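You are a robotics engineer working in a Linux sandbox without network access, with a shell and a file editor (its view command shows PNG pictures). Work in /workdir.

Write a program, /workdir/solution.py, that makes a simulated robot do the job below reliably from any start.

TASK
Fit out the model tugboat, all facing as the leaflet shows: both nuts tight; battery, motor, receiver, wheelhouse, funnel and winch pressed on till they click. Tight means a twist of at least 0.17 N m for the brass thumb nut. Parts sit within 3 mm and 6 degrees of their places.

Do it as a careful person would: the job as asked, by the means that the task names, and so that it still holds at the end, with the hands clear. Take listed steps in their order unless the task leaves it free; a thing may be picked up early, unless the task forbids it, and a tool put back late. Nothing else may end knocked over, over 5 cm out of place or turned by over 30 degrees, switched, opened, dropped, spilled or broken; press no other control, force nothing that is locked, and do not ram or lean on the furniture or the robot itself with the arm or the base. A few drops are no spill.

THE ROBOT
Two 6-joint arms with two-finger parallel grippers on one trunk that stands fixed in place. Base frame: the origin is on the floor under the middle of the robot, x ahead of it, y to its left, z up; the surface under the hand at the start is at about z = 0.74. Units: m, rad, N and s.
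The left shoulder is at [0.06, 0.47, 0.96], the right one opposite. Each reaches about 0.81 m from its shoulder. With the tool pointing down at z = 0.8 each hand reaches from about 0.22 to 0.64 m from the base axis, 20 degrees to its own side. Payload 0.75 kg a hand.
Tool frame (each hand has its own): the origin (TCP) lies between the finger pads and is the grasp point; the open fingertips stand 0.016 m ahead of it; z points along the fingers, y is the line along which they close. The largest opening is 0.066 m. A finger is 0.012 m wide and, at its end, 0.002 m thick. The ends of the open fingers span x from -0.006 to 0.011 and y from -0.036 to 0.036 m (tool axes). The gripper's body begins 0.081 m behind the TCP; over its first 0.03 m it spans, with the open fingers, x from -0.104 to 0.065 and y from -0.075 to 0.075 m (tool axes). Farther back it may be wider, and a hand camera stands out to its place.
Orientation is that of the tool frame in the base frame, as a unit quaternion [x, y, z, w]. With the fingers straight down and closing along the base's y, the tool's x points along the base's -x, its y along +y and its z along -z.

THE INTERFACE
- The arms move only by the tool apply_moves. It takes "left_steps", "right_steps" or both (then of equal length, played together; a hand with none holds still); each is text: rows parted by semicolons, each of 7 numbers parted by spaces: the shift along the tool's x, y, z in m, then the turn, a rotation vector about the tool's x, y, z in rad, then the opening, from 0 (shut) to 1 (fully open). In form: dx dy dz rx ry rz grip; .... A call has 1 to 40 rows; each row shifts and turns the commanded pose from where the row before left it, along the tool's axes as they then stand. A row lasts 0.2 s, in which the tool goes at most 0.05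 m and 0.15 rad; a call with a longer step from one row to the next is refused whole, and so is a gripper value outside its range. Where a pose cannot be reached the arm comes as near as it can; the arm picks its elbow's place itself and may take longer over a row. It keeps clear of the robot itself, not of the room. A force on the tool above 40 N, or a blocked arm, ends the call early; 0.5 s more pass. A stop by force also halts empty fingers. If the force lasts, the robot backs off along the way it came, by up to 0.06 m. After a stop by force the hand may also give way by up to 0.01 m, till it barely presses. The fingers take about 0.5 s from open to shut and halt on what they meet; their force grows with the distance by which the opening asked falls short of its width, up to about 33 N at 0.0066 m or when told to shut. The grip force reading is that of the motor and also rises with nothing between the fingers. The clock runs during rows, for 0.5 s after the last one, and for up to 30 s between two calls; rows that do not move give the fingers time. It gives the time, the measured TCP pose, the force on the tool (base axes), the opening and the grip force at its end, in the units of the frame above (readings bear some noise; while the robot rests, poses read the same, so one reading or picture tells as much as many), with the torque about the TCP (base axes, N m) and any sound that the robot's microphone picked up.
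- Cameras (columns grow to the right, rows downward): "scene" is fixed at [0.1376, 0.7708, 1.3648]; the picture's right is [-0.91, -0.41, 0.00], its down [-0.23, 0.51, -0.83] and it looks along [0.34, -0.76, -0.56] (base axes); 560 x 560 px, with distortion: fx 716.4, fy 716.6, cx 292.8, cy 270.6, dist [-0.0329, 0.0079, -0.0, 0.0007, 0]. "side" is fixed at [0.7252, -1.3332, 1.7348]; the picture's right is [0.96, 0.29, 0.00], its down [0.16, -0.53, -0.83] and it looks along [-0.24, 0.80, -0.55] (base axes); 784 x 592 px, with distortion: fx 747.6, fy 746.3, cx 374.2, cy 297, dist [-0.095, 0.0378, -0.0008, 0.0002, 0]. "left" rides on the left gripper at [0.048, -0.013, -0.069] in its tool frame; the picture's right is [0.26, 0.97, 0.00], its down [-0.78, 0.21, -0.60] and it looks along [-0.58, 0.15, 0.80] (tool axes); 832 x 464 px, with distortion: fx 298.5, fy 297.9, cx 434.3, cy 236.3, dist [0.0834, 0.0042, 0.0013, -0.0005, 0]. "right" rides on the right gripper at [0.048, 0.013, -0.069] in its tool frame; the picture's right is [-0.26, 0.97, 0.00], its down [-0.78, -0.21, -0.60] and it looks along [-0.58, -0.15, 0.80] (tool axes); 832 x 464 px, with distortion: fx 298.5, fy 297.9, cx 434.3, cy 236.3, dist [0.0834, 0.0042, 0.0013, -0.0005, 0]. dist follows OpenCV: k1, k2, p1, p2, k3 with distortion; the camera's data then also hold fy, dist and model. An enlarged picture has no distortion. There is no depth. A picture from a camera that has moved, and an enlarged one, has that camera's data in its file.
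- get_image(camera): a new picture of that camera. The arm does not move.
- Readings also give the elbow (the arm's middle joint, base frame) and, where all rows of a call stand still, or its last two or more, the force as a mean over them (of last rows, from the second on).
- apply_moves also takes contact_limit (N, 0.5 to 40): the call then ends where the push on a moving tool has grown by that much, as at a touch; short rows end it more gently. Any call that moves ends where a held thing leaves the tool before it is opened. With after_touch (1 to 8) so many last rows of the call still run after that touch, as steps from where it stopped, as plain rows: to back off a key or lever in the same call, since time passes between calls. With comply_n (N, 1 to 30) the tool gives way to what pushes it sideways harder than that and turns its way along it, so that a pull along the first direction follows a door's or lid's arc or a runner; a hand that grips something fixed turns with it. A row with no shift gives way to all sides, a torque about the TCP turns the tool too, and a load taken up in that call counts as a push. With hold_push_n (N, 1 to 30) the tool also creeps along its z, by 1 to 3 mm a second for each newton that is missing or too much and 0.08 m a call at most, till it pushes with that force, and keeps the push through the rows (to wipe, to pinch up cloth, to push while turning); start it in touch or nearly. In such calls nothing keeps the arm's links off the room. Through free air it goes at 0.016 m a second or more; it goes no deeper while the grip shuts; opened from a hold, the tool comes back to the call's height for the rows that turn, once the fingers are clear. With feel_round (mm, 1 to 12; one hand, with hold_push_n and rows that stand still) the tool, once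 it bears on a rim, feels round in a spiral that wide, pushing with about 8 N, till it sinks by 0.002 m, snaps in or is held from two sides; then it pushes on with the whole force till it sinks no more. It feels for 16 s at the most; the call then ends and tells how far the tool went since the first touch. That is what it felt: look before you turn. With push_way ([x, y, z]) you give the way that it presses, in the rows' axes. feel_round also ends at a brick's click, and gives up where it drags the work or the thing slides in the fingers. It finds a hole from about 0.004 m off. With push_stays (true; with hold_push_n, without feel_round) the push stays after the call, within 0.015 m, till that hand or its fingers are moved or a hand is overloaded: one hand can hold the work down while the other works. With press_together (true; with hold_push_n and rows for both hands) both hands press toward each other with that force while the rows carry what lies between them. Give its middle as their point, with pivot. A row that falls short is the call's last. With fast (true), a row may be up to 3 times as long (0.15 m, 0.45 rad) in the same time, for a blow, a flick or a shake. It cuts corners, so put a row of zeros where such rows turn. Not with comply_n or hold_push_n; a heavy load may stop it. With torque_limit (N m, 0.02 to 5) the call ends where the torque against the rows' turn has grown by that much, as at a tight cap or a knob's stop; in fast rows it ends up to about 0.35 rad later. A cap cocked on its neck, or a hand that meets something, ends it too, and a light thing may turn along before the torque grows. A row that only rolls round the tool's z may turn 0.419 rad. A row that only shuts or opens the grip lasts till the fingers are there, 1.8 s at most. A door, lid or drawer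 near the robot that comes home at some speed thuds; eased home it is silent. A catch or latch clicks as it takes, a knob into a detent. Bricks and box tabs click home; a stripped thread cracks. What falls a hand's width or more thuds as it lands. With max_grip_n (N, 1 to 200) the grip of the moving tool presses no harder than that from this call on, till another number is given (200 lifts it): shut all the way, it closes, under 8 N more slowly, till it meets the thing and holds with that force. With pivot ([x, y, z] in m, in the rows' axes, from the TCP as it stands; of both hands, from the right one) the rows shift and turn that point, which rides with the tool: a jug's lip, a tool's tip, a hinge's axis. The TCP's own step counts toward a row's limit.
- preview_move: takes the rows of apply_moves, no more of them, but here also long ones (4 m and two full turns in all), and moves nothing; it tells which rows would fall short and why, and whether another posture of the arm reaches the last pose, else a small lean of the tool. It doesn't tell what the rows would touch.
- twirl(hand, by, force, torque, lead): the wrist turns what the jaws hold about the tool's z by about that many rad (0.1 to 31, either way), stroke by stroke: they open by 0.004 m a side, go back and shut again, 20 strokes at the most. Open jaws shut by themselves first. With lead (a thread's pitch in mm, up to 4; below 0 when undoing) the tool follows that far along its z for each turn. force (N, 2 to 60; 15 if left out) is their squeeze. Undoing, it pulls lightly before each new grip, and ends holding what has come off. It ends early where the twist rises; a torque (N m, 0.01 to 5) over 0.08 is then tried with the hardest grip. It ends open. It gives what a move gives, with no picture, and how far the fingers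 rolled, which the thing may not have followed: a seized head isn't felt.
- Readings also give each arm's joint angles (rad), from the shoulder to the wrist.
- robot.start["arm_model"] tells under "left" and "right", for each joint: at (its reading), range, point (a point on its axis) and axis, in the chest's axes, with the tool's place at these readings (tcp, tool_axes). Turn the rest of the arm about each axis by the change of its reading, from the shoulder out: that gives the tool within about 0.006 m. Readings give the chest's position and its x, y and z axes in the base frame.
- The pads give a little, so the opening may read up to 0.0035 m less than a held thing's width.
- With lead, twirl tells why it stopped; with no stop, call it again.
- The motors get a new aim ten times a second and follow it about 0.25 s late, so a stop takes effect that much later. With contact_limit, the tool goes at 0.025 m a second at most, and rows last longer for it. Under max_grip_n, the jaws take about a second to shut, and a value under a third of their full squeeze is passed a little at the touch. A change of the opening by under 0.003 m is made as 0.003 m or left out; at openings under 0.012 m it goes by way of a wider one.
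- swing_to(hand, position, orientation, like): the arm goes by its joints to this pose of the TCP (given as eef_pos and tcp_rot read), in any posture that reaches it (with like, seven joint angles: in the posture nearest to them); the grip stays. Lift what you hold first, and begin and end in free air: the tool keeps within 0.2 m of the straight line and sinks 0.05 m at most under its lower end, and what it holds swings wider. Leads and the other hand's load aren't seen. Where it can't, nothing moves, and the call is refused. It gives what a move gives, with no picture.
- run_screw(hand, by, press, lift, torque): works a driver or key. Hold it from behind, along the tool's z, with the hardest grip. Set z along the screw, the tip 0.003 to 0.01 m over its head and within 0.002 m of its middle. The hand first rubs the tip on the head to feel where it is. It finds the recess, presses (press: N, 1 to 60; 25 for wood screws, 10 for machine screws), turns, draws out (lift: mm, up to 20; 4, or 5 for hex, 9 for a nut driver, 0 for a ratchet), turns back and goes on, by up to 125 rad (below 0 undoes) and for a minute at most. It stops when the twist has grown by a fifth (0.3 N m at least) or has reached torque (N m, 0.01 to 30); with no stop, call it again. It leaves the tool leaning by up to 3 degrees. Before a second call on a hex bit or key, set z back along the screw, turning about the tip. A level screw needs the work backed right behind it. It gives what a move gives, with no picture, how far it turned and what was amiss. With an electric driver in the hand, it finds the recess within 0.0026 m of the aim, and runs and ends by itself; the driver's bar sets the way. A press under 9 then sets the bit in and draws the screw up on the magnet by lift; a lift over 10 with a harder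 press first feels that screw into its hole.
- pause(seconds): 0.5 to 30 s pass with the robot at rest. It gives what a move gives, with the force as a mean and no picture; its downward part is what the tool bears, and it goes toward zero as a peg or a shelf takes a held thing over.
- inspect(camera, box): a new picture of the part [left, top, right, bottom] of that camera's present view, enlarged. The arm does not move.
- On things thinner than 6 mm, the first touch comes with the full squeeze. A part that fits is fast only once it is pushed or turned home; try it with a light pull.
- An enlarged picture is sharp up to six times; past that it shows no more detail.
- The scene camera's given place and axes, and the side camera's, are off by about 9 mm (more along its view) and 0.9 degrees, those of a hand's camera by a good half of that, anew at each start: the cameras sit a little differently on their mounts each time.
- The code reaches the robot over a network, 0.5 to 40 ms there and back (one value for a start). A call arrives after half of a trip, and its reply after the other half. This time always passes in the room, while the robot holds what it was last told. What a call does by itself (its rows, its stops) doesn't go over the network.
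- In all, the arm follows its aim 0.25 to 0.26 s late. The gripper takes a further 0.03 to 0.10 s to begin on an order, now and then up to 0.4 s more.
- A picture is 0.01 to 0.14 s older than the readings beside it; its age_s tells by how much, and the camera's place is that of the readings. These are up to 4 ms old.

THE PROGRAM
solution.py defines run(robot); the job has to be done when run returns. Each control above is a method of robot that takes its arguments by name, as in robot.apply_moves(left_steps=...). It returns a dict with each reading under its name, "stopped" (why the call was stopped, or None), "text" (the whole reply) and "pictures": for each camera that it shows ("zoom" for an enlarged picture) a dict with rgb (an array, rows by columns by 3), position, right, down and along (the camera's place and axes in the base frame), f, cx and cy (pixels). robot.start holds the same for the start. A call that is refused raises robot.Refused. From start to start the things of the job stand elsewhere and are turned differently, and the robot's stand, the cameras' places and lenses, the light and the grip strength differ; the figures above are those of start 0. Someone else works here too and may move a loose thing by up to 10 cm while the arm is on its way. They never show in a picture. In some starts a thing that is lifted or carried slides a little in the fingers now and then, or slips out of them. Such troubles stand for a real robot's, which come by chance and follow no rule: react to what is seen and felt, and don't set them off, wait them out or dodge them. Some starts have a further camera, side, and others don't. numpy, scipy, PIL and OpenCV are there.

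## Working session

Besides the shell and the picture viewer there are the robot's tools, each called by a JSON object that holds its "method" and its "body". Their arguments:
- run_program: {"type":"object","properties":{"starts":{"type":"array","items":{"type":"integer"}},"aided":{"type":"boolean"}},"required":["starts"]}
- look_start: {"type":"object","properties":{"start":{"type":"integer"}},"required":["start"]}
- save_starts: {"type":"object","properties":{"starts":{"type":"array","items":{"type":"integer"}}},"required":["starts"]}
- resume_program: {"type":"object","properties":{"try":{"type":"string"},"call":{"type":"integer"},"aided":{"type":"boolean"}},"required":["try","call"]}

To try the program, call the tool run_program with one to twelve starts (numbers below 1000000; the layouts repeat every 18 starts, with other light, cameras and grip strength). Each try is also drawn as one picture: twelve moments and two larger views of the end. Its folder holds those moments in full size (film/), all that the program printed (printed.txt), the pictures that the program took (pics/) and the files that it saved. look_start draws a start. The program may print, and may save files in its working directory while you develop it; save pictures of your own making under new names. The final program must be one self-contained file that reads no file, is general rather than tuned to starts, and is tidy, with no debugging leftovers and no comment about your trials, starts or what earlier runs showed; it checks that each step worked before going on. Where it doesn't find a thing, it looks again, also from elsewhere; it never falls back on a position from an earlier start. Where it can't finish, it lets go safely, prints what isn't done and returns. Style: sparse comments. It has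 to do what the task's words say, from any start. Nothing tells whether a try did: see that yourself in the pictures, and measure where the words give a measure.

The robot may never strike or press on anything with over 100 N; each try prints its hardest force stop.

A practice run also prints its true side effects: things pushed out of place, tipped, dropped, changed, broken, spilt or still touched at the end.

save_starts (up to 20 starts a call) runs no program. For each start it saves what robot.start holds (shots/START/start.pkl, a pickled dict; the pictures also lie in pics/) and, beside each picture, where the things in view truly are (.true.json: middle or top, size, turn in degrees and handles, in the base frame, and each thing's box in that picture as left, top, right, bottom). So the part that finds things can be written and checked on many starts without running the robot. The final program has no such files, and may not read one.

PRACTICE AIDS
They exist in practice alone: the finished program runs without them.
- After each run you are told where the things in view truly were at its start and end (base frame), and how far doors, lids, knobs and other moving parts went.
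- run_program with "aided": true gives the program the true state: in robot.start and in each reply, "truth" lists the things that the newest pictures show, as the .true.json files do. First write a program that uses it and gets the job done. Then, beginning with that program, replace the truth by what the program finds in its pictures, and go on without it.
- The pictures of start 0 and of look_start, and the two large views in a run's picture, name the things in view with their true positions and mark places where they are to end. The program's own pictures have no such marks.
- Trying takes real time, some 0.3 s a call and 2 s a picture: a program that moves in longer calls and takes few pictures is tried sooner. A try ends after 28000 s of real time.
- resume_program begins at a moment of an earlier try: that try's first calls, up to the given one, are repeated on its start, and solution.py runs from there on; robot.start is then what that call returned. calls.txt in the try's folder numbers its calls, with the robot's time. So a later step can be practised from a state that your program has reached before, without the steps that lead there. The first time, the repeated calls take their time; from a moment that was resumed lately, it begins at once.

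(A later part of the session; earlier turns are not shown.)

```bash
cd /workdir && cat src/a_math.py src/c_gripper.py src/d_chain.py src/e_calib.py src/f_boat.py src/g_parts.py
```

```text
import contextlib
import copy
import functools
import itertools

import cv2
import numpy as np
from scipy.spatial import ConvexHull
from scipy.spatial.transform import Rotation

MM = 1e-3
DEG = np.pi / 180
UP = np.array([0.0, 0.0, 1.0])


# ---------------------------------------------------------------- poses

def rot(v):
    return cv2.Rodrigues(np.asarray(v, float))[0]


def rotvec(R):
    return Rotation.from_matrix(R).as_rotvec()


def turn_onto(a, b):
    """The least turn that brings the direction a onto b."""
    axis = np.cross(a, b) + [0, 1e-12, 0]
    return rot(axis / norm(axis) * np.arctan2(norm(axis), np.dot(a, b)))


def pose(R=None, p=(0, 0, 0)):
    T = np.eye(4)
    if R is not None:
        T[:3, :3] = R
    T[:3, 3] = p
    return T


def shift(x, y, z):
    return pose(None, (x, y, z))


def flat(p, yaw=0.0):
    return pose(rot(UP * yaw), p)


def inv(T):
    return pose(T[:3, :3].T, -T[:3, :3].T @ T[:3, 3])


def apply(T, P):
    return np.asarray(P) @ T[:3, :3].T + T[:3, 3]


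def nudge(T, d):
    return T @ pose(rot(d[3:]), d[:3])


def gap(A, B):
    """The shift and turn, in A's axes, that lead from A to B."""
    D = inv(A) @ B
    return np.r_[D[:3, 3], rotvec(D[:3, :3])]


def skew(v):
    return np.array([[0, -v[2], v[1]], [v[2], 0, -v[0]], [-v[1], v[0], 0]])


def adjoint(T):
    """Carries a small motion given in T's axes over to the axes that T is given in."""
    R = T[:3, :3]
    return np.block([[R, skew(T[:3, 3]) @ R], [np.zeros((3, 3)), R]])


def yaw_of(T):
    return np.arctan2(T[1, 0] - T[0, 1], T[0, 0] + T[1, 1])


def wrap(a):
    return (a + np.pi) % (2 * np.pi) - np.pi


def norm(v):
    return np.linalg.norm(v, axis=-1)


def spread(*sigmas):
    """Covariance of a pose from three deviations in mm and three in degrees."""
    return np.diag(np.square(np.array(sigmas) * [MM, MM, MM, DEG, DEG, DEG]))



# ---------------------------------------------------------------- the gripper (tool axes, mm)

TIP = np.array([2.5, 0.0, 16.0]) * MM


def finger_section(z):
    d = 16 - z
    return np.array([(x, y, z) for x in (-2.53 - 0.3562 * d, 7.53 + 0.1942 * d)
                     for y in (0.098 * d, min(1.8 + 0.454 * d, 26))])


def finger_solids(width):
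    one = [np.vstack([finger_section(16), finger_section(-34)]),
           np.vstack([finger_section(-34), finger_section(-46)]),
           np.vstack([finger_section(-46), box(-28, 24, 6, 26, -76, -56)]),
           lathe((17.5, 0, -54), [(11, 6), (11, 26)], axis=1, n=12)]
    return [(s + [0, width / MM / 2, 0]) * [1, side, 1] for side in (1, -1) for s in one]


@functools.lru_cache(32)
def fingers(width):
    """The fingers as the hand's camera sees them."""
    solids = finger_solids(width)
    lines = [wedge[[i, j]] for wedge in solids[::4] for i, j in ((0, 4), (2, 6), (3, 7), (0, 2), (2, 3))]
    model = Model(lines=lines, blanks=paint(DARK, *solids))
    model.skin = 0.5 * MM
    return model


def surface(solid, spacing):
    points = []
    for a, b, c in solid[ConvexHull(solid).simplices]:
        n = int(max(norm(a - b), norm(a - c), norm(b - c)) / spacing) + 1
        points += [a + ((b - a) * i + (c - a) * j) / n for i in range(n + 1) for j in range(n + 1 - i)]
    points = np.vstack([solid, points])
    return points[np.unique(np.round(points / spacing), axis=0, return_index=True)[1]]


FINGER_POINTS = np.vstack([surface(s, 5 if k == 0 else 10) for k, s in enumerate(finger_solids(0)[:4])]) * MM
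BODY_POINTS = np.vstack([surface(s, 18) for s in (box(-22, 22, -75, 75, -104, -81), box(40, 70, -28, 28, -104, -58),
                                                  box(-115, 60, -35, 35, -140, -100), drum(35, -235, -140))]) * MM


PAD_POINTS = np.array([(x, 0, z) for z in np.arange(16, -40, -2.0)
                       for x in np.linspace(*finger_section(z)[[0, 2], 0] + [-1.5, 1.5], 9)]) * MM


def span(model, T):
    """The opening at which the fingers of a tool at T meet a model."""
    slant = 0.098 * (TIP[2] - PAD_POINTS[:, 2])
    return sum((100 * (1 - model.entry(apply(T, (0, side * 100, 0)), apply(T, PAD_POINTS))[0]) - slant).max() for side in (1, -1))


def hand_points(width):
    one = FINGER_POINTS + [0, width / 2, 0]
    return np.vstack([one, one * [1, -1, 1], BODY_POINTS])



# ---------------------------------------------------------------- arm geometry

def turns_about(axis, angle):
    i, j = (axis + 1) % 3, (axis + 2) % 3
    R = np.zeros((*np.shape(angle), 3, 3))
    R[..., axis, axis] = 1
    R[..., i, i] = R[..., j, j] = np.cos(angle)
    R[..., j, i] = np.sin(angle)
    R[..., i, j] = -np.sin(angle)
    return R


class Chain:
    """Waist, shoulder, elbow, forearm roll, wrist bend and wrist roll; all at 0, the arm lies along x."""

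    AXES = (2, 1, 1, 0, 1, 0)
    MARGINS = np.array([0.1, 0.015, 0.1, 0.15, 0.12, 0.15])
    TOOL = np.array([[0.0, 0, 1], [0, 1, 0], [-1, 0, 0]])

    def __init__(self, model, chest):
        moving = np.ptp(model['range'], axis=1) > 0.1
        point, axis, at, limits = (np.array(model[k])[moving] for k in ('point', 'axis', 'at', 'range'))
        self.shoulder = point[1] + chest
        self.links = np.array([0, norm(point[2] - point[1]), norm(point[4] - point[2]), 0,
                               norm(model['tcp'] - point[4]), 0])
        self.reach = self.links[1] + self.links[2] - 0.011
        q = self.angles(pose(np.array(model['tool_axes']).T, np.add(model['tcp'], chest)))
        sense = np.sign((self.frames(q)[1] * axis).sum(1))
        limits = np.sort(q[:, None] + sense[:, None] * (limits - at[:, None]))
        limits[5] -= 2 * np.pi * np.round(limits[5].mean() / (2 * np.pi))
        limits[4, 0] = 0.2
        self.limits, self.moving, self.sense = limits, moving, sense
        self.zero = wrap(at - sense * q)

    def posture(self, T):
        """The robot's own seven joint angles for a pose."""
        joints = np.zeros(len(self.moving))
        joints[self.moving] = self.zero + self.sense * self.angles(T)
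        return joints.tolist()

    def frames(self, q):
        """The tool's pose, and each joint's axis and place."""
        R, p, axes, places = np.eye(3), self.shoulder, [], []
        for k, axis in enumerate(self.AXES):
            R = R @ turns_about(axis, q[..., k])
            axes.append(R[..., axis])
            places.append(p + 0 * axes[-1])
            p = p + R[..., 0] * self.links[k]
        T = np.tile(np.eye(4), (*q.shape[:-1], 1, 1))
        T[..., :3, :3], T[..., :3, 3] = R @ self.TOOL, p
        return T, np.stack(axes, -2), np.stack(places, -2)

    def tool(self, q):
        return self.frames(q)[0]

    def slopes(self, q):
        """The tool's motion in its own axes for a turn of each joint."""
        T, axes, places = self.frames(q)
        return np.c_[np.cross(axes, T[:3, 3] - places) @ T[:3, :3], axes @ T[:3, :3]].T

    def angles(self, T):
        """Joint angles with the elbow up and the wrist bent down; a straight arm where T is too far."""
        a, b = self.links[1:3]
        w = T[..., :3, 3] - T[..., :3, 2] * self.links[4] - self.shoulder
        d = np.clip(norm(w), 0.05, a + b - 1e-9)
        waist = np.arctan2(w[..., 1], w[..., 0])
        shoulder = np.arctan2(-w[..., 2], norm(w[..., :2])) - np.arccos((a * a + d * d - b * b) / (2 * a * d))
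        elbow = np.arccos((d * d - a * a - b * b) / (2 * a * b))
        M = turns_about(1, -shoulder - elbow) @ turns_about(2, -waist) @ T[..., :3, :3] @ self.TOOL.T
        return np.stack([waist, shoulder, elbow, np.arctan2(M[..., 1, 0], -M[..., 2, 0]),
                         np.arccos(np.clip(M[..., 0, 0], -1, 1)), np.arctan2(M[..., 0, 1], M[..., 0, 2])], -1)

    def slack(self, T):
        """How far the wrist stays inside its reach."""
        return self.reach - norm(T[..., :3, 3] - T[..., :3, 2] * self.links[4] - self.shoulder)

    def allows(self, T, give=0.0):
        q, margins = self.angles(T), self.MARGINS * (1 - give / 3)
        inside = (q > self.limits[:, 0] + margins) & (q < self.limits[:, 1] - margins)
        return (self.slack(T) >= -3 * MM * give) & inside.all(-1)

    def within(self, T):
        """Poses drawn in, on the level, as far as the reach demands, and kept off the joints' ends."""
        w = T[..., :3, 3] - T[..., :3, 2] * self.links[4] - self.shoulder
        room = np.sqrt(np.maximum((self.reach + 0.005) ** 2 - w[..., 2] ** 2, 0.01))
        T = T.copy()
        T[..., :2, 3] -= w[..., :2] * np.maximum(1 - room / norm(w[..., :2]), 0)[..., None]
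        return self.tool(np.clip(self.angles(T), self.limits[:, 0] + self.MARGINS / 4, self.limits[:, 1] - self.MARGINS / 4))

    def between(self, A, B, s):
        """Poses on a straight way from A to B on which the wrist stays within its range."""
        even = self.angles(A) + s[:, None] * (self.angles(B) - self.angles(A))
        T = self.tool(even)
        T[:, :3, 3] = A[:3, 3] + s[:, None] * (B - A)[:3, 3]
        q = self.angles(self.within(T))
        q[:, 5] = even[:, 5]
        return self.tool(q)

    def loads(self, q):
        """Rough torques of the hand's weight on the three wrist joints."""
        T, axes, places = self.frames(q)
        return axes[3:] @ np.cross(apply(T, (-0.005, 0, -0.11)) - places[4], -8 * UP)



class Calibration:
    """Joint offsets, wrist play and camera mount of one arm: where its hand truly is."""

    PRIOR = np.r_[0.02, 0.01, 0.01, [0.045] * 3, [0.002] * 3, [5 * MM] * 3, [0.6 * DEG] * 3]

    def __init__(self, chain, mount):
        self.chain, self.nominal = chain, mount
        self.x = np.zeros(15)
        self.cov = np.diag(self.PRIOR ** 2)

    @property
    def mount(self):
        return nudge(self.nominal, self.x[9:])

    def lean(self, q):
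        return np.tanh(self.chain.loads(q) / 0.03)

    def error(self, q):
        return self.x[:6] + np.r_[0, 0, 0, self.x[6:9] * self.lean(q)]

    def tool(self, q):
        return self.chain.tool(q + self.error(q))

    def reading_for(self, T):
        q = self.chain.angles(T)
        return q - self.error(q - self.x[:6])

    def slopes(self, q):
        """The camera's motion in its own axes for a change of each parameter."""
        J = adjoint(inv(self.mount)) @ self.chain.slopes(q + self.error(q))
        return np.c_[J, J[:, 3:] * self.lean(q), np.eye(6)]


SHAKE = spread(0.3, 0.3, 0.3, 0.08, 0.08, 0.08)
PLANAR = [0, 1, 5]


class Sighting:
    """A fitted pose, in the camera's axes, of a thing on the table or (place None) of the fingers."""

    def __init__(self, calibration, q, place, found):
        self.calibration, self.q, self.place, self.T = calibration, q, place, found.T
        A = adjoint(inv(found.T))
        self.weight = np.linalg.solve(np.eye(6) + found.info @ A @ SHAKE @ A.T, found.info)


class Place:
    """Where a thing lay for as long as nothing touched it."""

    def __init__(self, T):
        self.T, self.cov = T, spread(60, 60, 2, 0.3, 0.3, 20)


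def adjust(calibrations, sightings):
    """Fits the arms' calibrations and the things' places to all sightings together."""
    places = list(dict.fromkeys(s.place for s in sightings if s.place))
    at = {c: 15 * i + np.arange(15) for i, c in enumerate(calibrations)}
    at.update({p: 15 * len(calibrations) + 3 * i + np.arange(3) for i, p in enumerate(places)})
    n = 15 * len(calibrations) + 3 * len(places)
    for step in range(5):
        A, b = np.eye(n) * 1.0, np.zeros(n)
        for c in calibrations:
            A[at[c], at[c]] = c.PRIOR ** -2
            b[at[c]] = -c.x / c.PRIOR ** 2
        for s in sightings:
            c = s.calibration
            if s.place:
                due = inv(c.tool(s.q) @ c.mount) @ s.place.T
                J = np.c_[-adjoint(inv(due)) @ c.slopes(s.q), np.eye(6)[:, PLANAR]]
                index = np.r_[at[c], at[s.place]]
            else:
                due = inv(c.mount)
                J, index = -adjoint(c.mount), at[c][9:]
            r = gap(due, s.T)
            s.misfit = r @ s.weight @ r
            W = s.weight / (1 + s.misfit / 16) if step > 1 else s.weight
            A[np.ix_(index, index)] += J.T @ W @ J
            b[index] += J.T @ W @ r
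        cov = np.linalg.inv(A)
        d = cov @ b
        for c in calibrations:
            c.x, c.cov = c.x + d[at[c]], cov[np.ix_(at[c], at[c])]
        for p in places:
            p.T = p.T @ flat(np.r_[d[at[p]][:2], 0], d[at[p]][2])
            p.cov = spread(0, 0, 0.5, 0.05, 0.05, 0)
            p.cov[np.ix_(PLANAR, PLANAR)] = cov[np.ix_(at[p], at[p])]



# ---------------------------------------------------------------- the boat (mm, x toward the stern)

TABLE = 0.74
HALF_OUTLINE = np.array([(-168, 0), (-165.5, 6.3), (-158.3, 16.5), (-146.7, 27.7), (-132.9, 37.4), (-115.5, 45.9),
                         (-98.2, 51.4), (-75.3, 55.1), (-52.3, 56), (86.6, 56), (103, 54.6), (122.2, 48.9),
                         (137.1, 40.1), (148, 29.9), (156.6, 15.4), (159.2, 0)])
OUTLINE = np.vstack([HALF_OUTLINE, HALF_OUTLINE[-2:0:-1] * [1, -1]])
FLOOR_Z, RIM_Z, STUD_X, STUD_TOP, PLATE_Z, ROOF_Z = 38, 82, 125, 96, 3, 21


def inset(outline, d):
    t = np.roll(outline, -1, 0) - outline
    n = t[:, ::-1] * [1, -1] / norm(t)[:, None]
    m = n + np.roll(n, 1, 0)
    return outline + d * m / norm(m)[:, None]


def walls(*rings):
    return [np.vstack([level(ring[[k - 1, k]], z) for ring, z in rings]) for k in range(len(OUTLINE))]


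def cradle(x, y, length, width, top, arm):
    out = []
    for s in (-1, 1):
        out.append(box(x + s * length, x + s * (length + 2.9), y - width - 2.9, y + width + 2.9, FLOOR_Z, top))
        out += [box(x + s * (length - arm), x + s * length, y + r * width, y + r * (width + 2.9), FLOOR_Z, top)
                for r in (-1, 1)]
    return out


def key(x, length, width, foot, top, bevel=0.9):
    return np.vstack([box(x - length, x + length, -width, width, foot, top - bevel),
                      box(x - length + bevel, x + length - bevel, bevel - width, width - bevel, top, top)[::2]])


def peg(x, y, r, foot, top, bevel=0.9, n=24):
    return lathe((x, y, 0), [(r, foot), (r, top - bevel), (r - bevel, top)], n=n)


def hull_model():
    inner = inset(OUTLINE, 3.3)
    floor, bilge = inner * [0.95, 0.92], OUTLINE * [0.95, 0.92]
    under = inset(floor, -1)
    solids = paint(FRAME, *cradle(-37, 0, 28.5, 15.5, 41.8, 14.3), *cradle(95.1, 20, 12, 6.5, 45.7, 6))
    for s in (-1, 1):
        solids += paint(FRAME, *cradle(-28, s * 34, 22.5, 7.5, 42.8, 11.3))
        solids += paint(FLOOR, lathe((s * STUD_X, 0, 0), [(7, FLOOR_Z), (7, RIM_Z)]))
        solids += paint(STEEL, peg(s * STUD_X, 0, 3, RIM_Z, STUD_TOP, 1))
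        solids += paint(BRASS, peg(-19, s * 6, 1.9, FLOOR_Z, 45.5, n=12))
    solids += paint(BLACK, key(-91, 2.85, 8.85, FLOOR_Z, 43.7), key(37, 8.85, 4.85, FLOOR_Z, 43.7))
    solids += paint(BRASS, np.vstack([circle((72.8, 0, 50.1), 2.7, 0, 12), circle((115.4, 0, 38.2), 2.7, 0, 12)]))
    solids += paint(WOOD, box(-133, 128, -58, 58, 0, 9.2))
    blanks = paint(FLOOR, np.vstack([level(under, FLOOR_Z), level(floor, FLOOR_Z - 1)]))
    blanks += paint(HULL_RED, np.vstack([level(bilge, FLOOR_Z - 0.5), level(OUTLINE * [0.85, 0.6], 16)]))
    blanks += paint(BLACK, *walls((OUTLINE, RIM_Z), (inner, RIM_Z), (bilge, FLOOR_Z), (under, FLOOR_Z)))
    blanks += paint(LINING, *walls((inner, RIM_Z - 0.05), (floor, FLOOR_Z), (under, FLOOR_Z)))
    return Model(solids, [level(OUTLINE, RIM_Z), level(inner, RIM_Z), level(floor, FLOOR_Z)], blanks)


def deck_model():
    outer, inner = inset(OUTLINE, -0.4), inset(OUTLINE, 2.6)
    solids = paint(CREAM, box(-75, 69, -22, 22, PLATE_Z - 1, ROOF_Z), key(-51, 9.4, 6.3, ROOF_Z, 29, 0.2),
                   peg(3, 0, 4.3, ROOF_Z, 29, 0.2), key(49.3, 2.6, 7.6, ROOF_Z, 29, 0.2))
    for s in (-1, 1):
        solids += paint(DARK, *[lathe((x, 0, 14.4), [(2.7, s * 21), (2.7, s * 22.4)], 1, 12) for x in range(-58, 53, 22)])
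        solids += paint(BLACK, lathe((s * STUD_X, 0, 0), [(3.25, PLATE_Z - 0.2), (3.25, PLATE_Z + 0.02)]))
    blanks = paint(GREEN, np.vstack([level(outer, 0), level(outer, PLATE_Z)]))
    blanks += paint(BLACK, *walls((outer, PLATE_Z), (inner, PLATE_Z), (outer, 8.8), (inner, 8.8)))
    return Model(solids, [level(outer, 8.8), level(inner, 8.8), level(inner, PLATE_Z), level(outer, 0)], blanks)



# ---------------------------------------------------------------- the parts (mm, z from the foot)

def socket(length, width):
    return box(-length, length, -width, width, -0.02, 1)


def wheelhouse_solids():
    solids = paint(WHITE, box(-19, 19, -19, 19, 0, 32.3), block(-21.6, 21.6, 21.6, 32.3, 35, 1.5))
    solids += paint(FRAME, socket(9.8, 6.7))
    solids += paint(BRASS, roller(39.2, 4.3, -15.7, -6.1, 0.6, 0, 12)) + paint(DOOR, box(18, 19.3, -6.1, 6.1, 1.7, 26.3))
    for c in (-11.5, 0, 11.5):
        solids += paint(DARK, box(-19.3, -18, c - 4.5, c + 4.5, 19.3, 28.6),
                        *(box(c - 4.5, c + 4.5, s * 18, s * 19.3, 19.3, 28.6) for s in (-1, 1)))
    return solids


class Kind:
    """A sort of part. Seats are places in the hull's axes; depth is how far it sinks into one.
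    A grip is (way of closing in degrees, width, the contact's middle, height of the fingertips).
    Turns are the angles by which it may be turned and look the same."""

    def __init__(self, name, model, seats, depth, grips, turns=(0,), clicks=False):
        self.name, self.model, self.depth, self.clicks = name, model, depth * MM, clicks
        self.seats = [shift(*np.multiply(seat, MM)) for seat in seats]
        self.grips, self.turns = grips, np.array([flat((0, 0, 0), turn * DEG) for turn in turns])
        self.round = len(turns) > 2
        self.height = model.high[:, 2].max()
        self.crown = UP * 200 * (1 - model.entry(UP * 200, np.zeros((1, 3)))[0])
        self.radius = norm(model.points[:, :2]).max()
        self.shell = surface(model.points, 10 * MM)
        self.middle = np.average((model.low + model.high) / 2, 0, (model.high - model.low).prod(1))
        self.size = norm(self.shell - self.middle).max()

    def unlike(self, A, B):
        """Above 1 where two poses of the part are plainly not the same."""
        D = inv(A) @ B @ self.turns
        turn = np.arccos(np.clip((np.trace(D, axis1=1, axis2=2).max() - 2) / 2, -1, 1))
        return max(norm(apply(A, self.middle) - apply(B, self.middle)) / (9 * MM), turn / (20 * DEG))

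    def rests(self):
        """The poses that the part can topple into, the upright one first."""
        planes, downs = ConvexHull(self.model.points).equations, [-UP]
        for down in (*np.eye(3), *-np.eye(3)[:2], np.array([0.7, 0, -0.7])):
            for _ in range(12):
                down = planes[(planes[:, :3] @ down / -(planes[:, :3] @ self.middle + planes[:, 3])).argmax(), :3]
            if self.round:
                down = np.array([norm(down[:2]), 0, down[2]])
            alike = self.turns[:, :3, :3] @ down @ np.transpose(downs)
            if (alike if len(self.model.solids) > 1 else abs(alike)).max() < 0.97:
                downs.append(down)
        poses = [pose(turn_onto(down, -UP), UP * (self.model.points @ down).max()) for down in downs[1:]]
        return np.array([np.eye(4)] + [shift(*-apply(T, self.middle)[:2], 0) @ T for T in poses])

    def resting(self):
        return [self.model] + [self.model.moved(T) for T in self.rests[1:]]


HULL = Kind('hull', hull_model(), [], 0, [(90, 5, (x, y, 75), 67) for x in (-22, 18) for y in (-53.6, 53.6)])
ANY_WAY, TOP_Z = range(0, 360, 15), RIM_Z + ROOF_Z
BAR = Kind('ballast bar', Model(paint(LEAD, box(-22, 22, -7, 7, 0, 16, 1))),
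           [(-28, 34, FLOOR_Z), (-28, -34, FLOOR_Z)], 4.8, [(0, 44, (0, 0, 11), 7.5), (90, 14, (0, 0, 10), 5)], (0, 180))
BATTERY = Kind('battery', Model(paint(YELLOW, block(-28, 28, 15, 0, 28.2, 4))
                                + paint(BLACK, block(12.8, 23.2, 15.15, 10.4, 28.35, 4), *(peg(18, y, 2.2, -0.02, 1, n=12) for y in (-6, 6)))),
               [(-37, 0, FLOOR_Z)], 3.8, [(90, 30, (0, 0, 16), 8), (0, 56, (0, 0, 16), 8)], clicks=True)
MOTOR = Kind('motor', Model(paint(BLACK, box(-17, 17, -13, 13, 0, 11.3), roller(19, 10.3, -21, -17.5, 0.6, 0))
                            + paint(STEEL, roller(19, 12, -18, 18, 3, 0)) + paint(RED, roller(19, 4.05, 18, 31, 0.7, 0, 12))),
             [(37, 0, FLOOR_Z)], 5.7, [(90, 26, (0, 0, 9), 4), (0, 50, (5, 0, 19), 9)], clicks=True)
SERVO = Kind('servo', Model(paint(BLUE, box(-11.5, 11.5, -6, 6, 0, 21.7), peg(5.5, 0, 4.8, 21.7, 27, 0.6))
                            + paint(WHITE, box(3, 8, -10, 10, 27, 29))),
             [(95.1, 20, FLOOR_Z)], 7.7, [(0, 23, (0, 0, 16), 11), (90, 12, (-6, 0, 15), 10)])
RECEIVER = Kind('receiver', Model(paint(RED, block(-11, 11, 16, 0, 15.6, 1.5)) + paint(BLACK, box(-5.9, 5.9, -9.9, 9.9, 15, 16))
                                  + paint(DOOR, socket(3.2, 9.2))),
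                [(-91, 0, FLOOR_Z)], 5.7, [(90, 32, (0, 0, 9), 4), (0, 22, (0, 0, 9), 4)], (0, 180), True)
DECK = Kind('deck', deck_model(), [(0, 0, RIM_Z)], STUD_TOP - RIM_Z, [(90, 44, (0, 0, 14), 7)])
NUT = Kind('thumb nut', Model(paint(BRASS, lathe((0, 0, 0), [(7, 0), (12.5, 5.5), (12.5, 16)], n=32))
                              + paint(DARK, drum(3.3, -0.02, 16.02))),
           [(x, 0, RIM_Z + PLATE_Z) for x in (-STUD_X, STUD_X)], STUD_TOP - RIM_Z - PLATE_Z,
           [(90, 25, (0, 0, 10), 5)], ANY_WAY)
WHEELHOUSE = Kind('wheelhouse', Model(wheelhouse_solids()), [(-51, 0, TOP_Z)], 8,
                  [(90, 40, (0, 0, 24), 20), (0, 40, (0, 0, 24), 20)], clicks=True)
FUNNEL = Kind('funnel', Model([(drum(13, a, b), colour) for a, b, colour in
                               ((0, 20, ORANGE), (20, 28, WHITE), (28, 34, ORANGE), (34, 42, BLACK))]
                              + paint(DOOR, drum(4.6, -0.02, 1))),
              [(3, 0, TOP_Z)], 8, [(90, 26, (0, 0, 26), 18)], ANY_WAY, True)
WINCH = Kind('winch', Model(paint(BLACK, box(-10, 10, -14, 14, 0, 9.3), *(lathe((0, 0, 16.8), [(9, s * 9.5), (9, s * 11.5)], 1) for s in (-1, 1)))
                            + paint(ROPE, lathe((0, 0, 16.8), [(6, -9.5), (6, 9.5)], 1))),
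             [(49.3, 0, TOP_Z)], 8, [(90, 28, (0, 0, 7), 3.5), (0, 20, (0, 0, 7), 3.5)], (0, 180), True)
KINDS = (BAR, BATTERY, MOTOR, SERVO, RECEIVER, DECK, NUT, WHEELHOUSE, FUNNEL, WINCH)
SMALL = [kind for kind in KINDS if kind is not DECK]
```

```bash
cd /workdir && cat src/b_model.py; cat dev/lib.py; cat L.sh build.py dev/ed.py
```

```text
# ---------------------------------------------------------------- shapes

TABLE_GREY, DARK, BLACK, FLOOR = (135, 135, 140), (30, 30, 28), (48, 48, 52), (218, 216, 205)
FRAME, BRASS, STEEL, LEAD = (160, 160, 155), (195, 140, 25), (170, 165, 158), (122, 122, 126)
GREEN, CREAM, WHITE, WOOD = (88, 128, 98), (245, 232, 195), (232, 225, 208), (150, 100, 52)
RED, YELLOW, BLUE, ORANGE = (185, 42, 38), (222, 178, 28), (52, 84, 185), (200, 105, 45)
ROPE, HULL_RED, LINING, DOOR = (205, 165, 105), (160, 58, 52), (235, 215, 175), (80, 45, 28)


def box(x0, x1, y0, y1, z0, z1, bevel=0.0):
    corners = np.array(list(itertools.product((x0, x1), (y0, y1), (z0, z1))), float)
    if not bevel:
        return corners
    inward = np.sign(corners.mean(0) - corners) * bevel
    return np.vstack([corners + inward * (1 - axis) for axis in np.eye(3)])


def circle(centre, r, axis=2, n=24):
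    a = np.arange(n) * 2 * np.pi / n
    return np.roll(np.c_[r * np.cos(a), r * np.sin(a), 0 * a], axis + 1, 1) + centre


def lathe(centre, profile, axis=2, n=24):
    return np.vstack([circle(np.eye(3)[axis] * h + centre, r, axis, n) for r, h in profile])


def block(x0, x1, width, z0, z1, bevel):
    return np.vstack([box(x0, x1, -width, width, z0, z1 - bevel),
                      box(x0 + bevel, x1 - bevel, bevel - width, width - bevel, z1, z1)[::2]])


def roller(z, r, a, b, bevel, axis, n=24):
    return lathe((0, 0, z), [(r - bevel, a), (r, a + bevel), (r, b - bevel), (r - bevel, b)], axis, n)


def drum(r, z0, z1):
    return lathe((0, 0, 0), [(r, z0), (r, z1)], n=32)


def level(outline, z):
    return np.c_[outline, np.full(len(outline), z)]


def paint(colour, *solids):
    return [(s, colour) for s in solids]


class Model:
    """Coloured convex solids and closed lines on them, given in mm. Blanks have no edges of their own."""

    skin = 0.0

    def __init__(self, solids=(), lines=(), blanks=()):
        self.painted, self.solids = solids, [points * MM for points, _ in (*solids, *blanks)]
        self.facets, tones, ends, faces = [], [], [], []
        count = 0
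        for k, (points, colour) in enumerate((*solids, *blanks)):
            hull = ConvexHull(points * MM)
            eq = hull.equations
            self.facets.append(eq[np.unique(np.round(eq, 6), axis=0, return_index=True)[1]])
            tones.append(np.log(np.outer(0.72 + 0.28 * self.facets[-1][:, 2], colour) + 24))
            if k >= len(solids):
                continue
            for f, side in itertools.product(range(len(eq)), range(3)):
                g = hull.neighbors[f, side]
                if f < g and eq[f, :3] @ eq[g, :3] < 0.9995:
                    ends.append(np.delete(hull.simplices[f], side) + count)
                    faces.append((eq[f, :3], eq[g, :3]))
            count += len(points)
        for line in lines:
            n = len(line)
            for i in range(n if n > 2 else 1):
                ends.append((count + i, count + (i + 1) % n))
                faces.append(np.zeros((2, 3)))
            count += n
        self.points = np.vstack([*(s for s, _ in solids), *lines, np.zeros((0, 3))]) * MM
        self.ends = np.array(ends, int).reshape(-1, 2)
        self.faces = np.array(faces).reshape(-1, 2, 3)
        self.smooth = (self.faces[:, 0] * self.faces[:, 1]).sum(1) > 0.8
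        self.planes = np.vstack(self.facets).astype(np.float32)
        self.first = np.cumsum([0, *map(len, self.facets[:-1])])
        self.tones = np.vstack(tones)
        self.low = np.array([s.min(0) for s in self.solids])
        self.high = np.array([s.max(0) for s in self.solids])

    def moved(self, T):
        return Model([(apply(T, points * MM) / MM, colour) for points, colour in self.painted])

    def entry(self, eye, P, skin=0.0):
        """How far along the way from eye to each of P (1 at P) the model is met, and on which face."""
        best, face = np.full(len(P), np.inf), np.zeros(len(P), int)
        way = P - eye
        with np.errstate(divide='ignore', invalid='ignore'):
            enter, leave = 0, np.inf
            for axis, step in enumerate((1 / way.T).astype(np.float32)):
                a = (self.low[:, axis, None] - skin - eye[axis]).astype(np.float32) * step
                b = (self.high[:, axis, None] + skin - eye[axis]).astype(np.float32) * step
                enter, leave = np.maximum(enter, np.minimum(a, b)), np.minimum(leave, np.maximum(a, b))
            near = enter <= leave
            for k in np.flatnonzero(near.any(1)):
                rays = np.flatnonzero(near[k])
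                planes = self.facets[k]
                slope = way[rays] @ planes[:, :3].T
                t = (skin - planes[:, :3] @ eye - planes[:, 3]) / slope
                front = np.where(slope < 0, t, 0)
                enter = front.max(1)
                hit = (enter < np.where(slope >= 0, t, np.inf).min(1)) & (enter < best[rays])
                best[rays[hit]], face[rays[hit]] = enter[hit], self.first[k] + front[hit].argmax(1)
        return best, face

    def relief(self):
        """Level distances from the model and all that it overhangs, for each mm of height."""
        corner = np.r_[self.low.min(0)[:2] - 25 * MM, 0]
        size = ((self.high.max(0) - corner) / MM).astype(int) + [26, 26, 2]
        P = corner + level(np.indices(size[:2]).reshape(2, -1).T, 0) * MM
        height = (200 * (1 - self.entry(UP * 200, P)[0])).reshape(size[:2])
        layers = [cv2.distanceTransform(np.uint8(height < z * MM), cv2.DIST_L2, 5) for z in range(size[2])]
        return corner, (np.minimum(np.dstack(layers), 25) - 0.5) * MM

    def room(self, P):
        corner, grid = self.relief
        cell = np.clip(np.round((P - corner) / MM).astype(int), 0, np.array(grid.shape) - 1)
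        return grid[cell[..., 0], cell[..., 1], cell[..., 2]]


# ---------------------------------------------------------------- pictures

class View:
    def __init__(self, picture):
        self.rgb = np.ascontiguousarray(picture['rgb'])
        self.size = np.array(self.rgb.shape[1::-1])
        self.focal = np.array([picture['f'], picture.get('fy', picture['f'])])
        self.centre = np.array([picture['cx'], picture['cy']]) - 0.5
        self.dist = np.array(picture.get('dist', np.zeros(5)), float)
        axes = np.array([picture['right'], picture['down'], picture['along']]).T
        self.given = pose(Rotation.from_matrix(axes).as_matrix(), picture['position'])

    def project(self, X):
        z = np.maximum(X[..., 2], 1e-3)
        x, y = np.clip(X[..., 0] / z, -3, 3), np.clip(X[..., 1] / z, -3, 3)
        k1, k2, p1, p2, k3 = self.dist
        r = x * x + y * y
        g = 1 + r * (k1 + r * (k2 + r * k3))
        uv = np.stack([x * g + 2 * p1 * x * y + p2 * (r + 2 * x * x),
                       y * g + 2 * p2 * x * y + p1 * (r + 2 * y * y)], -1)
        return uv * self.focal + self.centre

    def rays(self, uv):
        uv = (np.asarray(uv, float).reshape(-1, 1, 2) - self.centre) / self.focal
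        xy = cv2.undistortPoints(uv, np.eye(3), self.dist)[:, 0]
        return np.c_[xy, np.ones(len(xy))]

    def inside(self, uv, border=3):
        return ((uv > border) & (uv < self.size - 1 - border)).all(-1)

    @functools.lru_cache(6)
    def blurred(self, sigma):
        return cv2.GaussianBlur(np.log(self.rgb.astype(np.float32) + 24), (0, 0), sigma)

    @functools.lru_cache(4)
    def field(self, sigma):
        """Edges as vectors of doubled angle, of length near 1 where they are distinct."""
        if sigma:
            return cv2.GaussianBlur(self.field(0), (0, 0), sigma) * max(1, sigma / 1.6)
        gx = cv2.Sobel(self.blurred(1.2), cv2.CV_32F, 1, 0, scale=1 / 8)
        gy = cv2.Sobel(self.blurred(1.2), cv2.CV_32F, 0, 1, scale=1 / 8)
        xx, yy, xy = (gx * gx).sum(2), (gy * gy).sum(2), (gx * gy).sum(2)
        return np.dstack([xx - yy, 2 * xy]) / (xx + yy + 0.035 ** 2)[..., None]


def sample(image, uv):
    """Values of an image at points of any array shape."""
    flat_uv = uv.reshape(-1, 2).astype(np.float32)
    padded = np.resize(flat_uv, (len(flat_uv) // 512 + 1, 512, 2))
    out = cv2.remap(image, padded, None, cv2.INTER_LINEAR, borderMode=cv2.BORDER_REPLICATE)
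    return out.reshape(-1, *image.shape[2:])[:len(flat_uv)].reshape(*uv.shape[:-1], *image.shape[2:])


def cast(things, X):
    """What the camera's rays through X meet first: depth as a share of X, tone, normal, index."""
    depth, index = np.full(len(X), np.inf), np.full(len(X), -1)
    tone, normal = np.tile(np.log(np.add(TABLE_GREY, 24)), (len(X), 1)), np.zeros((len(X), 3))
    for k, (model, T) in enumerate(things):
        back = inv(T)
        t, face = model.entry(back[:3, 3], apply(back, X), model.skin if k else 0)
        hit = t < depth
        depth[hit], index[hit], tone[hit] = t[hit], k, model.tones[face[hit]]
        normal[hit] = model.planes[face[hit], :3] @ T[:3, :3].T
    return depth, tone, normal, index


class Outline:
    """Points along the edges of a model that a view shows, with the change of tone due across each.
    T is the model's pose in the camera's axes; others are further (model, pose) pairs in sight."""

    def __init__(self, model, view, T, others=(), pitch=6.0, border=3):
        self.view = view
        a, b = model.points[model.ends[:, 0]], model.points[model.ends[:, 1]]
        facing = np.einsum('efk,ek->ef', model.faces, inv(T)[:3, 3] - a) >= 0
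        shown = np.where(model.smooth, facing[:, 0] != facing[:, 1], facing.any(1))
        length = norm(view.project(apply(T, a)) - view.project(apply(T, b)))
        total = np.cumsum(np.minimum(length, 3000) * shown / pitch)
        marks = np.arange(0.5, total[-1])
        self.edge = np.searchsorted(total, marks)
        self.t = (total[self.edge] - marks) / np.diff(total, prepend=0)[self.edge]
        self.P = b[self.edge] + (a - b)[self.edge] * self.t[:, None]
        self.along = ((b - a) / norm(b - a)[:, None])[self.edge]
        self.step = np.zeros_like(self.P)
        X = apply(T, self.P)
        self.keep(view.inside(view.project(X), border) & (X[:, 2] > 0.02))
        X = apply(T, self.P)
        across = np.cross(self.along @ T[:3, :3].T, X)
        across *= (0.8 * X[:, 2] / view.focal[0] / (norm(across) + 1e-12))[:, None]
        depth, tone, normal, index = (v.reshape(2, len(X), *v.shape[1:]) for v in
                                      cast([(model, T), *others], np.vstack([X - across, X + across])))
        self.step = (tone[1] - tone[0]) * np.where((index < 0).any(0), 0.6, 1)[:, None]
        near = 1 - 3 / view.focal[0] - 0.3 * MM / X[:, 2]
        free = (depth.max(0) > near) & ((depth > near) | (index == 0)).all(0)
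        seam = (norm(self.step) < 1e-3) & (norm(normal[0] - normal[1]) < 0.3) & (index[0] == index[1])
        self.keep(free & ~seam & (index == 0).any(0))

    def keep(self, which):
        self.edge, self.t, self.P = self.edge[which], self.t[which], self.P[which]
        self.along, self.step = self.along[which], self.step[which]

    def place(self, T):
        uv = self.view.project(apply(T, self.P))
        d = self.view.project(apply(T, self.P + self.along * 1e-4)) - uv
        d /= norm(d)[:, None] + 1e-12
        return uv, d[:, ::-1] * [1, -1]

    def slopes(self, T, uv, normal):
        """Pixels that each point moves across its edge for a shift along the model's axes."""
        steps = self.view.project(apply(T, self.P[:, None] + np.eye(3) * 1e-5)) - uv[:, None]
        return np.einsum('nak,nk->na', steps, normal) / 1e-5

    def measure(self, uv, normal, reach):
        """Offsets and strengths of the edges found across each point."""
        step = max(1.0, reach / 12)
        s = np.arange(-np.ceil(reach / step) - 2, np.ceil(reach / step) + 3) * step
        tangent = normal[:, ::-1] * [1, -1]
        grid = (uv[:, None, None] + s[:, None, None] * normal[:, None, None]
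                + np.array([-2.0, 0, 2.0])[:, None] * tangent[:, None, None])
        profile = sample(self.view.blurred(0.8 if step < 1.5 else 1.6), grid).mean(2)
        change = profile[:, 2:] - profile[:, :-2]
        g = norm(change) * self.view.inside(grid[:, 1:-1, 1], 1)
        due = norm(self.step)[:, None]
        agree = np.einsum('nsc,nc->ns', change, self.step) / (norm(change) * due + 1e-9)
        trust = 1 - np.minimum(due / 0.35, 0.95) * np.clip(0.6 - agree, 0, 1)
        left, mid, right = g[:, :-2], g[:, 1:-1], g[:, 2:]
        peak = (mid > left) & (mid >= right)
        offset = s[2:-2] + step * np.where(peak, (left - right) / (2 * (left + right - 2 * mid) - 1e-9), 0)
        return offset, peak * trust[:, 1:-1] * mid ** 2 / (mid ** 2 + 0.09 ** 2)


def associate(offset, strength, moved, sigma):
    """Residual and weight of each point, from the likeliest of its edges."""
    r = offset - moved[:, None]
    likely = strength / (1 + (r / sigma) ** 2) ** 2
    best = likely.argmax(1)[:, None]
    return np.take_along_axis(r, best, 1)[:, 0], np.take_along_axis(likely, best, 1)[:, 0]


class Fit:
    def __init__(self, T, info, support, count):
        self.T, self.info, self.support, self.count = T, info, support, count


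def fit(model, views, T, cov, others=(), reaches=(12, 6, 3), prior=None):
    """Settles a model on the edges in views taken from one place."""
    prior = T if prior is None else prior
    stiffness = np.linalg.inv(cov)
    info, support, count = np.zeros((6, 6)), 0.0, 0
    for reach in reaches:
        J, offset, strength = [], [], []
        for view in views:
            line = Outline(model, view, T, others)
            if len(line.P) < 4:
                continue
            uv, normal = line.place(T)
            g = line.slopes(T, uv, normal)
            J.append(np.c_[g, np.cross(line.P, g)])
            o, s = line.measure(uv, normal, reach)
            offset.append(o)
            strength.append(s)
        if not J:
            return Fit(T, np.zeros((6, 6)), 0.0, 0)
        J, offset, strength = np.vstack(J), np.vstack(offset), np.vstack(strength)
        d, away = np.zeros(6), gap(prior, T)
        for sigma in np.geomspace(reach * 0.7, max(reach * 0.25, 0.9), 8):
            r, w = associate(offset, strength, J @ d, sigma)
            scale = 1 / (8 * max(sigma, 1.0) ** 2)
            info = scale * (J.T * w) @ J
            d += np.linalg.solve(info + stiffness, scale * (J.T * w) @ r - stiffness @ (away + d))
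        T = nudge(T, d)
        support, count = associate(offset, strength, J @ d, 2.0)[1].mean(), len(J)
    return Fit(T, info, support, count)


def slide(model, view, T, radius, others=(), turns=(0,), scales=(1,), sigma=2.5, keep=3):
    """The best places for a model's outline as the camera swivels and rolls: (score, pose) pairs."""
    line = Outline(model, view, T, others, pitch=7.0, border=-radius / 2)
    if len(line.P) < 6:
        return []
    line.keep(np.unique(np.linspace(0, len(line.P) - 1, 260).astype(int)))
    middle = apply(T, line.P).mean(0)
    sight = middle / norm(middle)
    step = max(1, int(sigma))
    ticks = np.arange(-(int(radius) // step), int(radius) // step + 1) * step
    pad = int(2 * radius) + 40
    field = cv2.copyMakeBorder(view.field(sigma), pad, pad, pad, pad, cv2.BORDER_CONSTANT)
    found = []
    for turn, scale in itertools.product(turns, scales):
        S = pose(rot(sight * turn), middle * (scale - 1)) @ T
        uv, n = line.place(S)
        doubled = np.c_[n[:, 0] ** 2 - n[:, 1] ** 2, 2 * n[:, 0] * n[:, 1]].astype(np.float32)
        corner = np.clip(np.round(uv).astype(int) + pad + ticks[0], 0, view.size + 2 * pad - 2 * ticks[-1] - 1)
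        span = 2 * ticks[-1] + 1
        score = sum(field[v:v + span:step, u:u + span:step] @ w for (u, v), w in zip(corner, doubled)) / len(uv)
        peaks = np.argwhere(score >= cv2.dilate(score, np.ones((5, 5))))
        for i, j in peaks[np.argsort(-score[tuple(peaks.T)])[:keep]]:
            aim = view.rays(view.project(middle) + [ticks[j], ticks[i]])[0]
            found.append((score[i, j], pose(rot(np.cross(sight, aim / norm(aim)))) @ S))
    return sorted(found, key=lambda f: -f[0])[:keep]

import os; os.environ.setdefault("OPENBLAS_NUM_THREADS","1")
import glob,pickle,sys,time
for _f in sorted(glob.glob('/workdir/src/[a-y]*_*.py')): exec(compile(open(_f).read(),_f,'exec'),globals())
from plot import panel,grid
def overlay(view,items,others=(),pitch=3,sc=1):
    im=cv2.resize(view.rgb[:,:,::-1].copy(),None,fx=sc,fy=sc,interpolation=cv2.INTER_CUBIC)
    for k,(m,T) in enumerate(items):
        if not len(m.ends): continue
        o=Outline(m,view,T,list(others)+[x for j,x in enumerate(items) if j!=k],pitch=pitch)
        for u in (o.place(T)[0]+0.5)*sc-0.5:
            cv2.circle(im,(int(u[0]*16),int(u[1]*16)),8,[(0,255,0),(255,0,255),(0,255,255),(255,255,0)][k%4],-1,cv2.LINE_AA,4)
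    return im
def lab(im,t):
    cv2.putText(im,str(t),(5,15),0,0.5,(0,0,0),3); cv2.putText(im,str(t),(5,15),0,0.5,(0,255,255)); return im
def fm(d): return np.round(np.asarray(d)/[MM,MM,MM,DEG,DEG,DEG],2)
np.set_printoptions(suppress=True,linewidth=200)
def readT(r,h): return pose(Rotation.from_quat(r[h+'_tcp_rot']).as_matrix(),r[h+'_eef_pos'])
def param_fit(build,p0,shots,sig=None,reaches=(6,4,3,3,2,2),cov=None,fixed=(),quiet=False):
    """shots: dicts with views, T (model in camera), optional args, prior, cov, others."""
    p=dict(p0); keys=[k for k in p if k not in fixed]; sig=sig or {}
    def pts(p,a):
        b=build(p,*a); return np.vstack([*(x for x,_ in b[0]),*b[1]])*MM
    for it,reach in enumerate(reaches):
        cache={}; data=[]
        for si,s in enumerate(shots):
            for v,a in zip(s['views'],s.get('args',[()]*99)):
                if a not in cache:
                    V=pts(p,a); cache[a]=Model(*build(p,*a)),np.stack([(pts({**p,k:p[k]+0.01},a)-V)/0.01 for k in keys],-1)
                m,dV=cache[a]
                o=Outline(m,v,s['T'],s.get('others',()),pitch=5)
                if len(o.P)<4: continue
                uv,n=o.place(s['T']); g=o.slopes(s['T'],uv,n)
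                e=m.ends[o.edge]; dP=dV[e[:,1]]*(1-o.t)[:,None,None]+dV[e[:,0]]*o.t[:,None,None]
                data.append((si,np.c_[np.einsum('na,nak->nk',g,dP),g,np.cross(o.P,g)],*o.measure(uv,n,reach)))
        K=len(keys); N=K+6*len(shots); d=np.zeros(N)
        for sg in np.geomspace(reach*.7,max(reach*.25,.8),5):
            A=np.zeros((N,N)); b=np.zeros(N); sup=[]
            for si,J,of,st in data:
                ix=np.r_[:K,K+6*si:K+6*si+6]; r,w=associate(of,st,J@d[ix],sg); sup.append(w.mean()); shots[si]['support']=w.mean(); w=w/(8*sg*sg)
                A[np.ix_(ix,ix)]+=(J.T*w)@J; b[ix]+=(J.T*w)@r
            for i,k in enumerate(keys):
                A[i,i]+=1/sig.get(k,1.5)**2; b[i]-=(p[k]+d[i]-p0[k])/sig.get(k,1.5)**2
            for si,s in enumerate(shots):
                ix=np.r_[K+6*si:K+6*si+6]; S=np.linalg.inv(s.get('cov',cov if cov is not None else spread(10,10,10,3,3,3))); A[np.ix_(ix,ix)]+=S
                b[ix]-=S@(d[ix]+(gap(s['prior'],s['T']) if 'prior' in s else 0))
            d+=np.linalg.solve(A,b)
        for i,k in enumerate(keys): p[k]+=d[i]
        for si,s in enumerate(shots): s['T']=nudge(s['T'],d[K+6*si:K+6*si+6])
    sd=np.sqrt(np.diag(np.linalg.inv(A)))
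    if not quiet: print('support %.3f'%np.mean(sup),', '.join('%s=%.2f'%(k,p[k])+('(%.1f)'%sd[i] if sd[i]>.25 else '') for i,k in enumerate(keys)))
    return p
LOGF=[None]
def log(*a):
    t=' '.join(str(x) for x in a)
    if LOGF[0] is None: print(t)
    else: LOGF[0].write(t+'\n'); LOGF[0].flush()
def show(job,view,name,things=None,sc=1.5):
    if LOGF[0] is None: return
    back=inv(camera(view)); items=[(t.model,back@t.T) for t in (things or job.things) if t.kind.name!='other']
    cv2.imwrite(f'o{job.robot.n:03d}_{name}.jpg',overlay(view,items,own_fingers(view),sc=sc,pitch=4))
CHECK=[lambda *a:None]
def checkpoint(*a): CHECK[0](*a)
#!/bin/bash
# compact log: L.sh run [width] 
grep -hE "^(=====|plan|room|LOST|STUCK|GAVE|  REFUSED|TROUBLE|again|doubt|END)|#[0-9]+ " runs/$1/log.txt | grep -v "^ *\[" | sed -E -e 's/apply_moves //; s/the commanded pose.*//; s/ballast //; s/stopped in row/stop/; s/tool went since the first touch//; s/it sank and bears again, or is held from two sides/sank/' -e "s/\{'hold_push_n': ([0-9]*)\}/p\1/; s/\{'hold_push_n': 5, 'feel_round': 4\}/feel/; s/\{'torque_limit': ([0-9.]*)\}.*torque grew.*/tq\1/" -e 's/^plan [a-z ]* (left|right) w ([0-9]*) tilt (-?[0-9]*) skew (-?[0-9]*) cost ([0-9.]*) .*/\1 \2 t\3 s\4 c\5/; s/ s0 / /; s/left/L/; s/right/R/; s/: the force on the tool passed its limit at/ /; s/ \(the readings.*//; s/\| heard: //; s/ is not where it was//; s/\((L|R) hand\)//; s/call //; s/the fingers missed.*/missed/; s/=====//' | cut -c1-${2:-90} | awk '/^ [a-z ]* [0-9]+ t [0-9]+/{printf "\n"} {printf "%s | ", $0}' | tr -s ' '; echo
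import glob,re,sys
out=[]
for f in sorted(glob.glob('/workdir/src/*_*.py')):
    out+=[l for l in open(f).read().split('\n')[:-1] if not re.match(r'\s*(log|show|checkpoint)\(',l)]
text='\n'.join(out)+'\n'
open(sys.argv[1] if len(sys.argv)>1 else '/workdir/solution.py','w').write(text); compile(text,'s','exec'); print(len(out),'lines')
def sub(f,a,b):
    f='/workdir/src/'+f+'.py' if '/' not in f else f
    s=open(f).read(); assert s.count(a)==1,(f,s.count(a),a); open(f,'w').write(s.replace(a,b))
def cut(f,a,b,new):
    f='/workdir/src/'+f+'.py' if '/' not in f else f
    s=open(f).read(); assert s.count(a)==1,(f,s.count(a),a); i=s.index(a); j=s.index(b,i+len(a)) if b else len(s); open(f,'w').write(s[:i]+new+s[j:])
```

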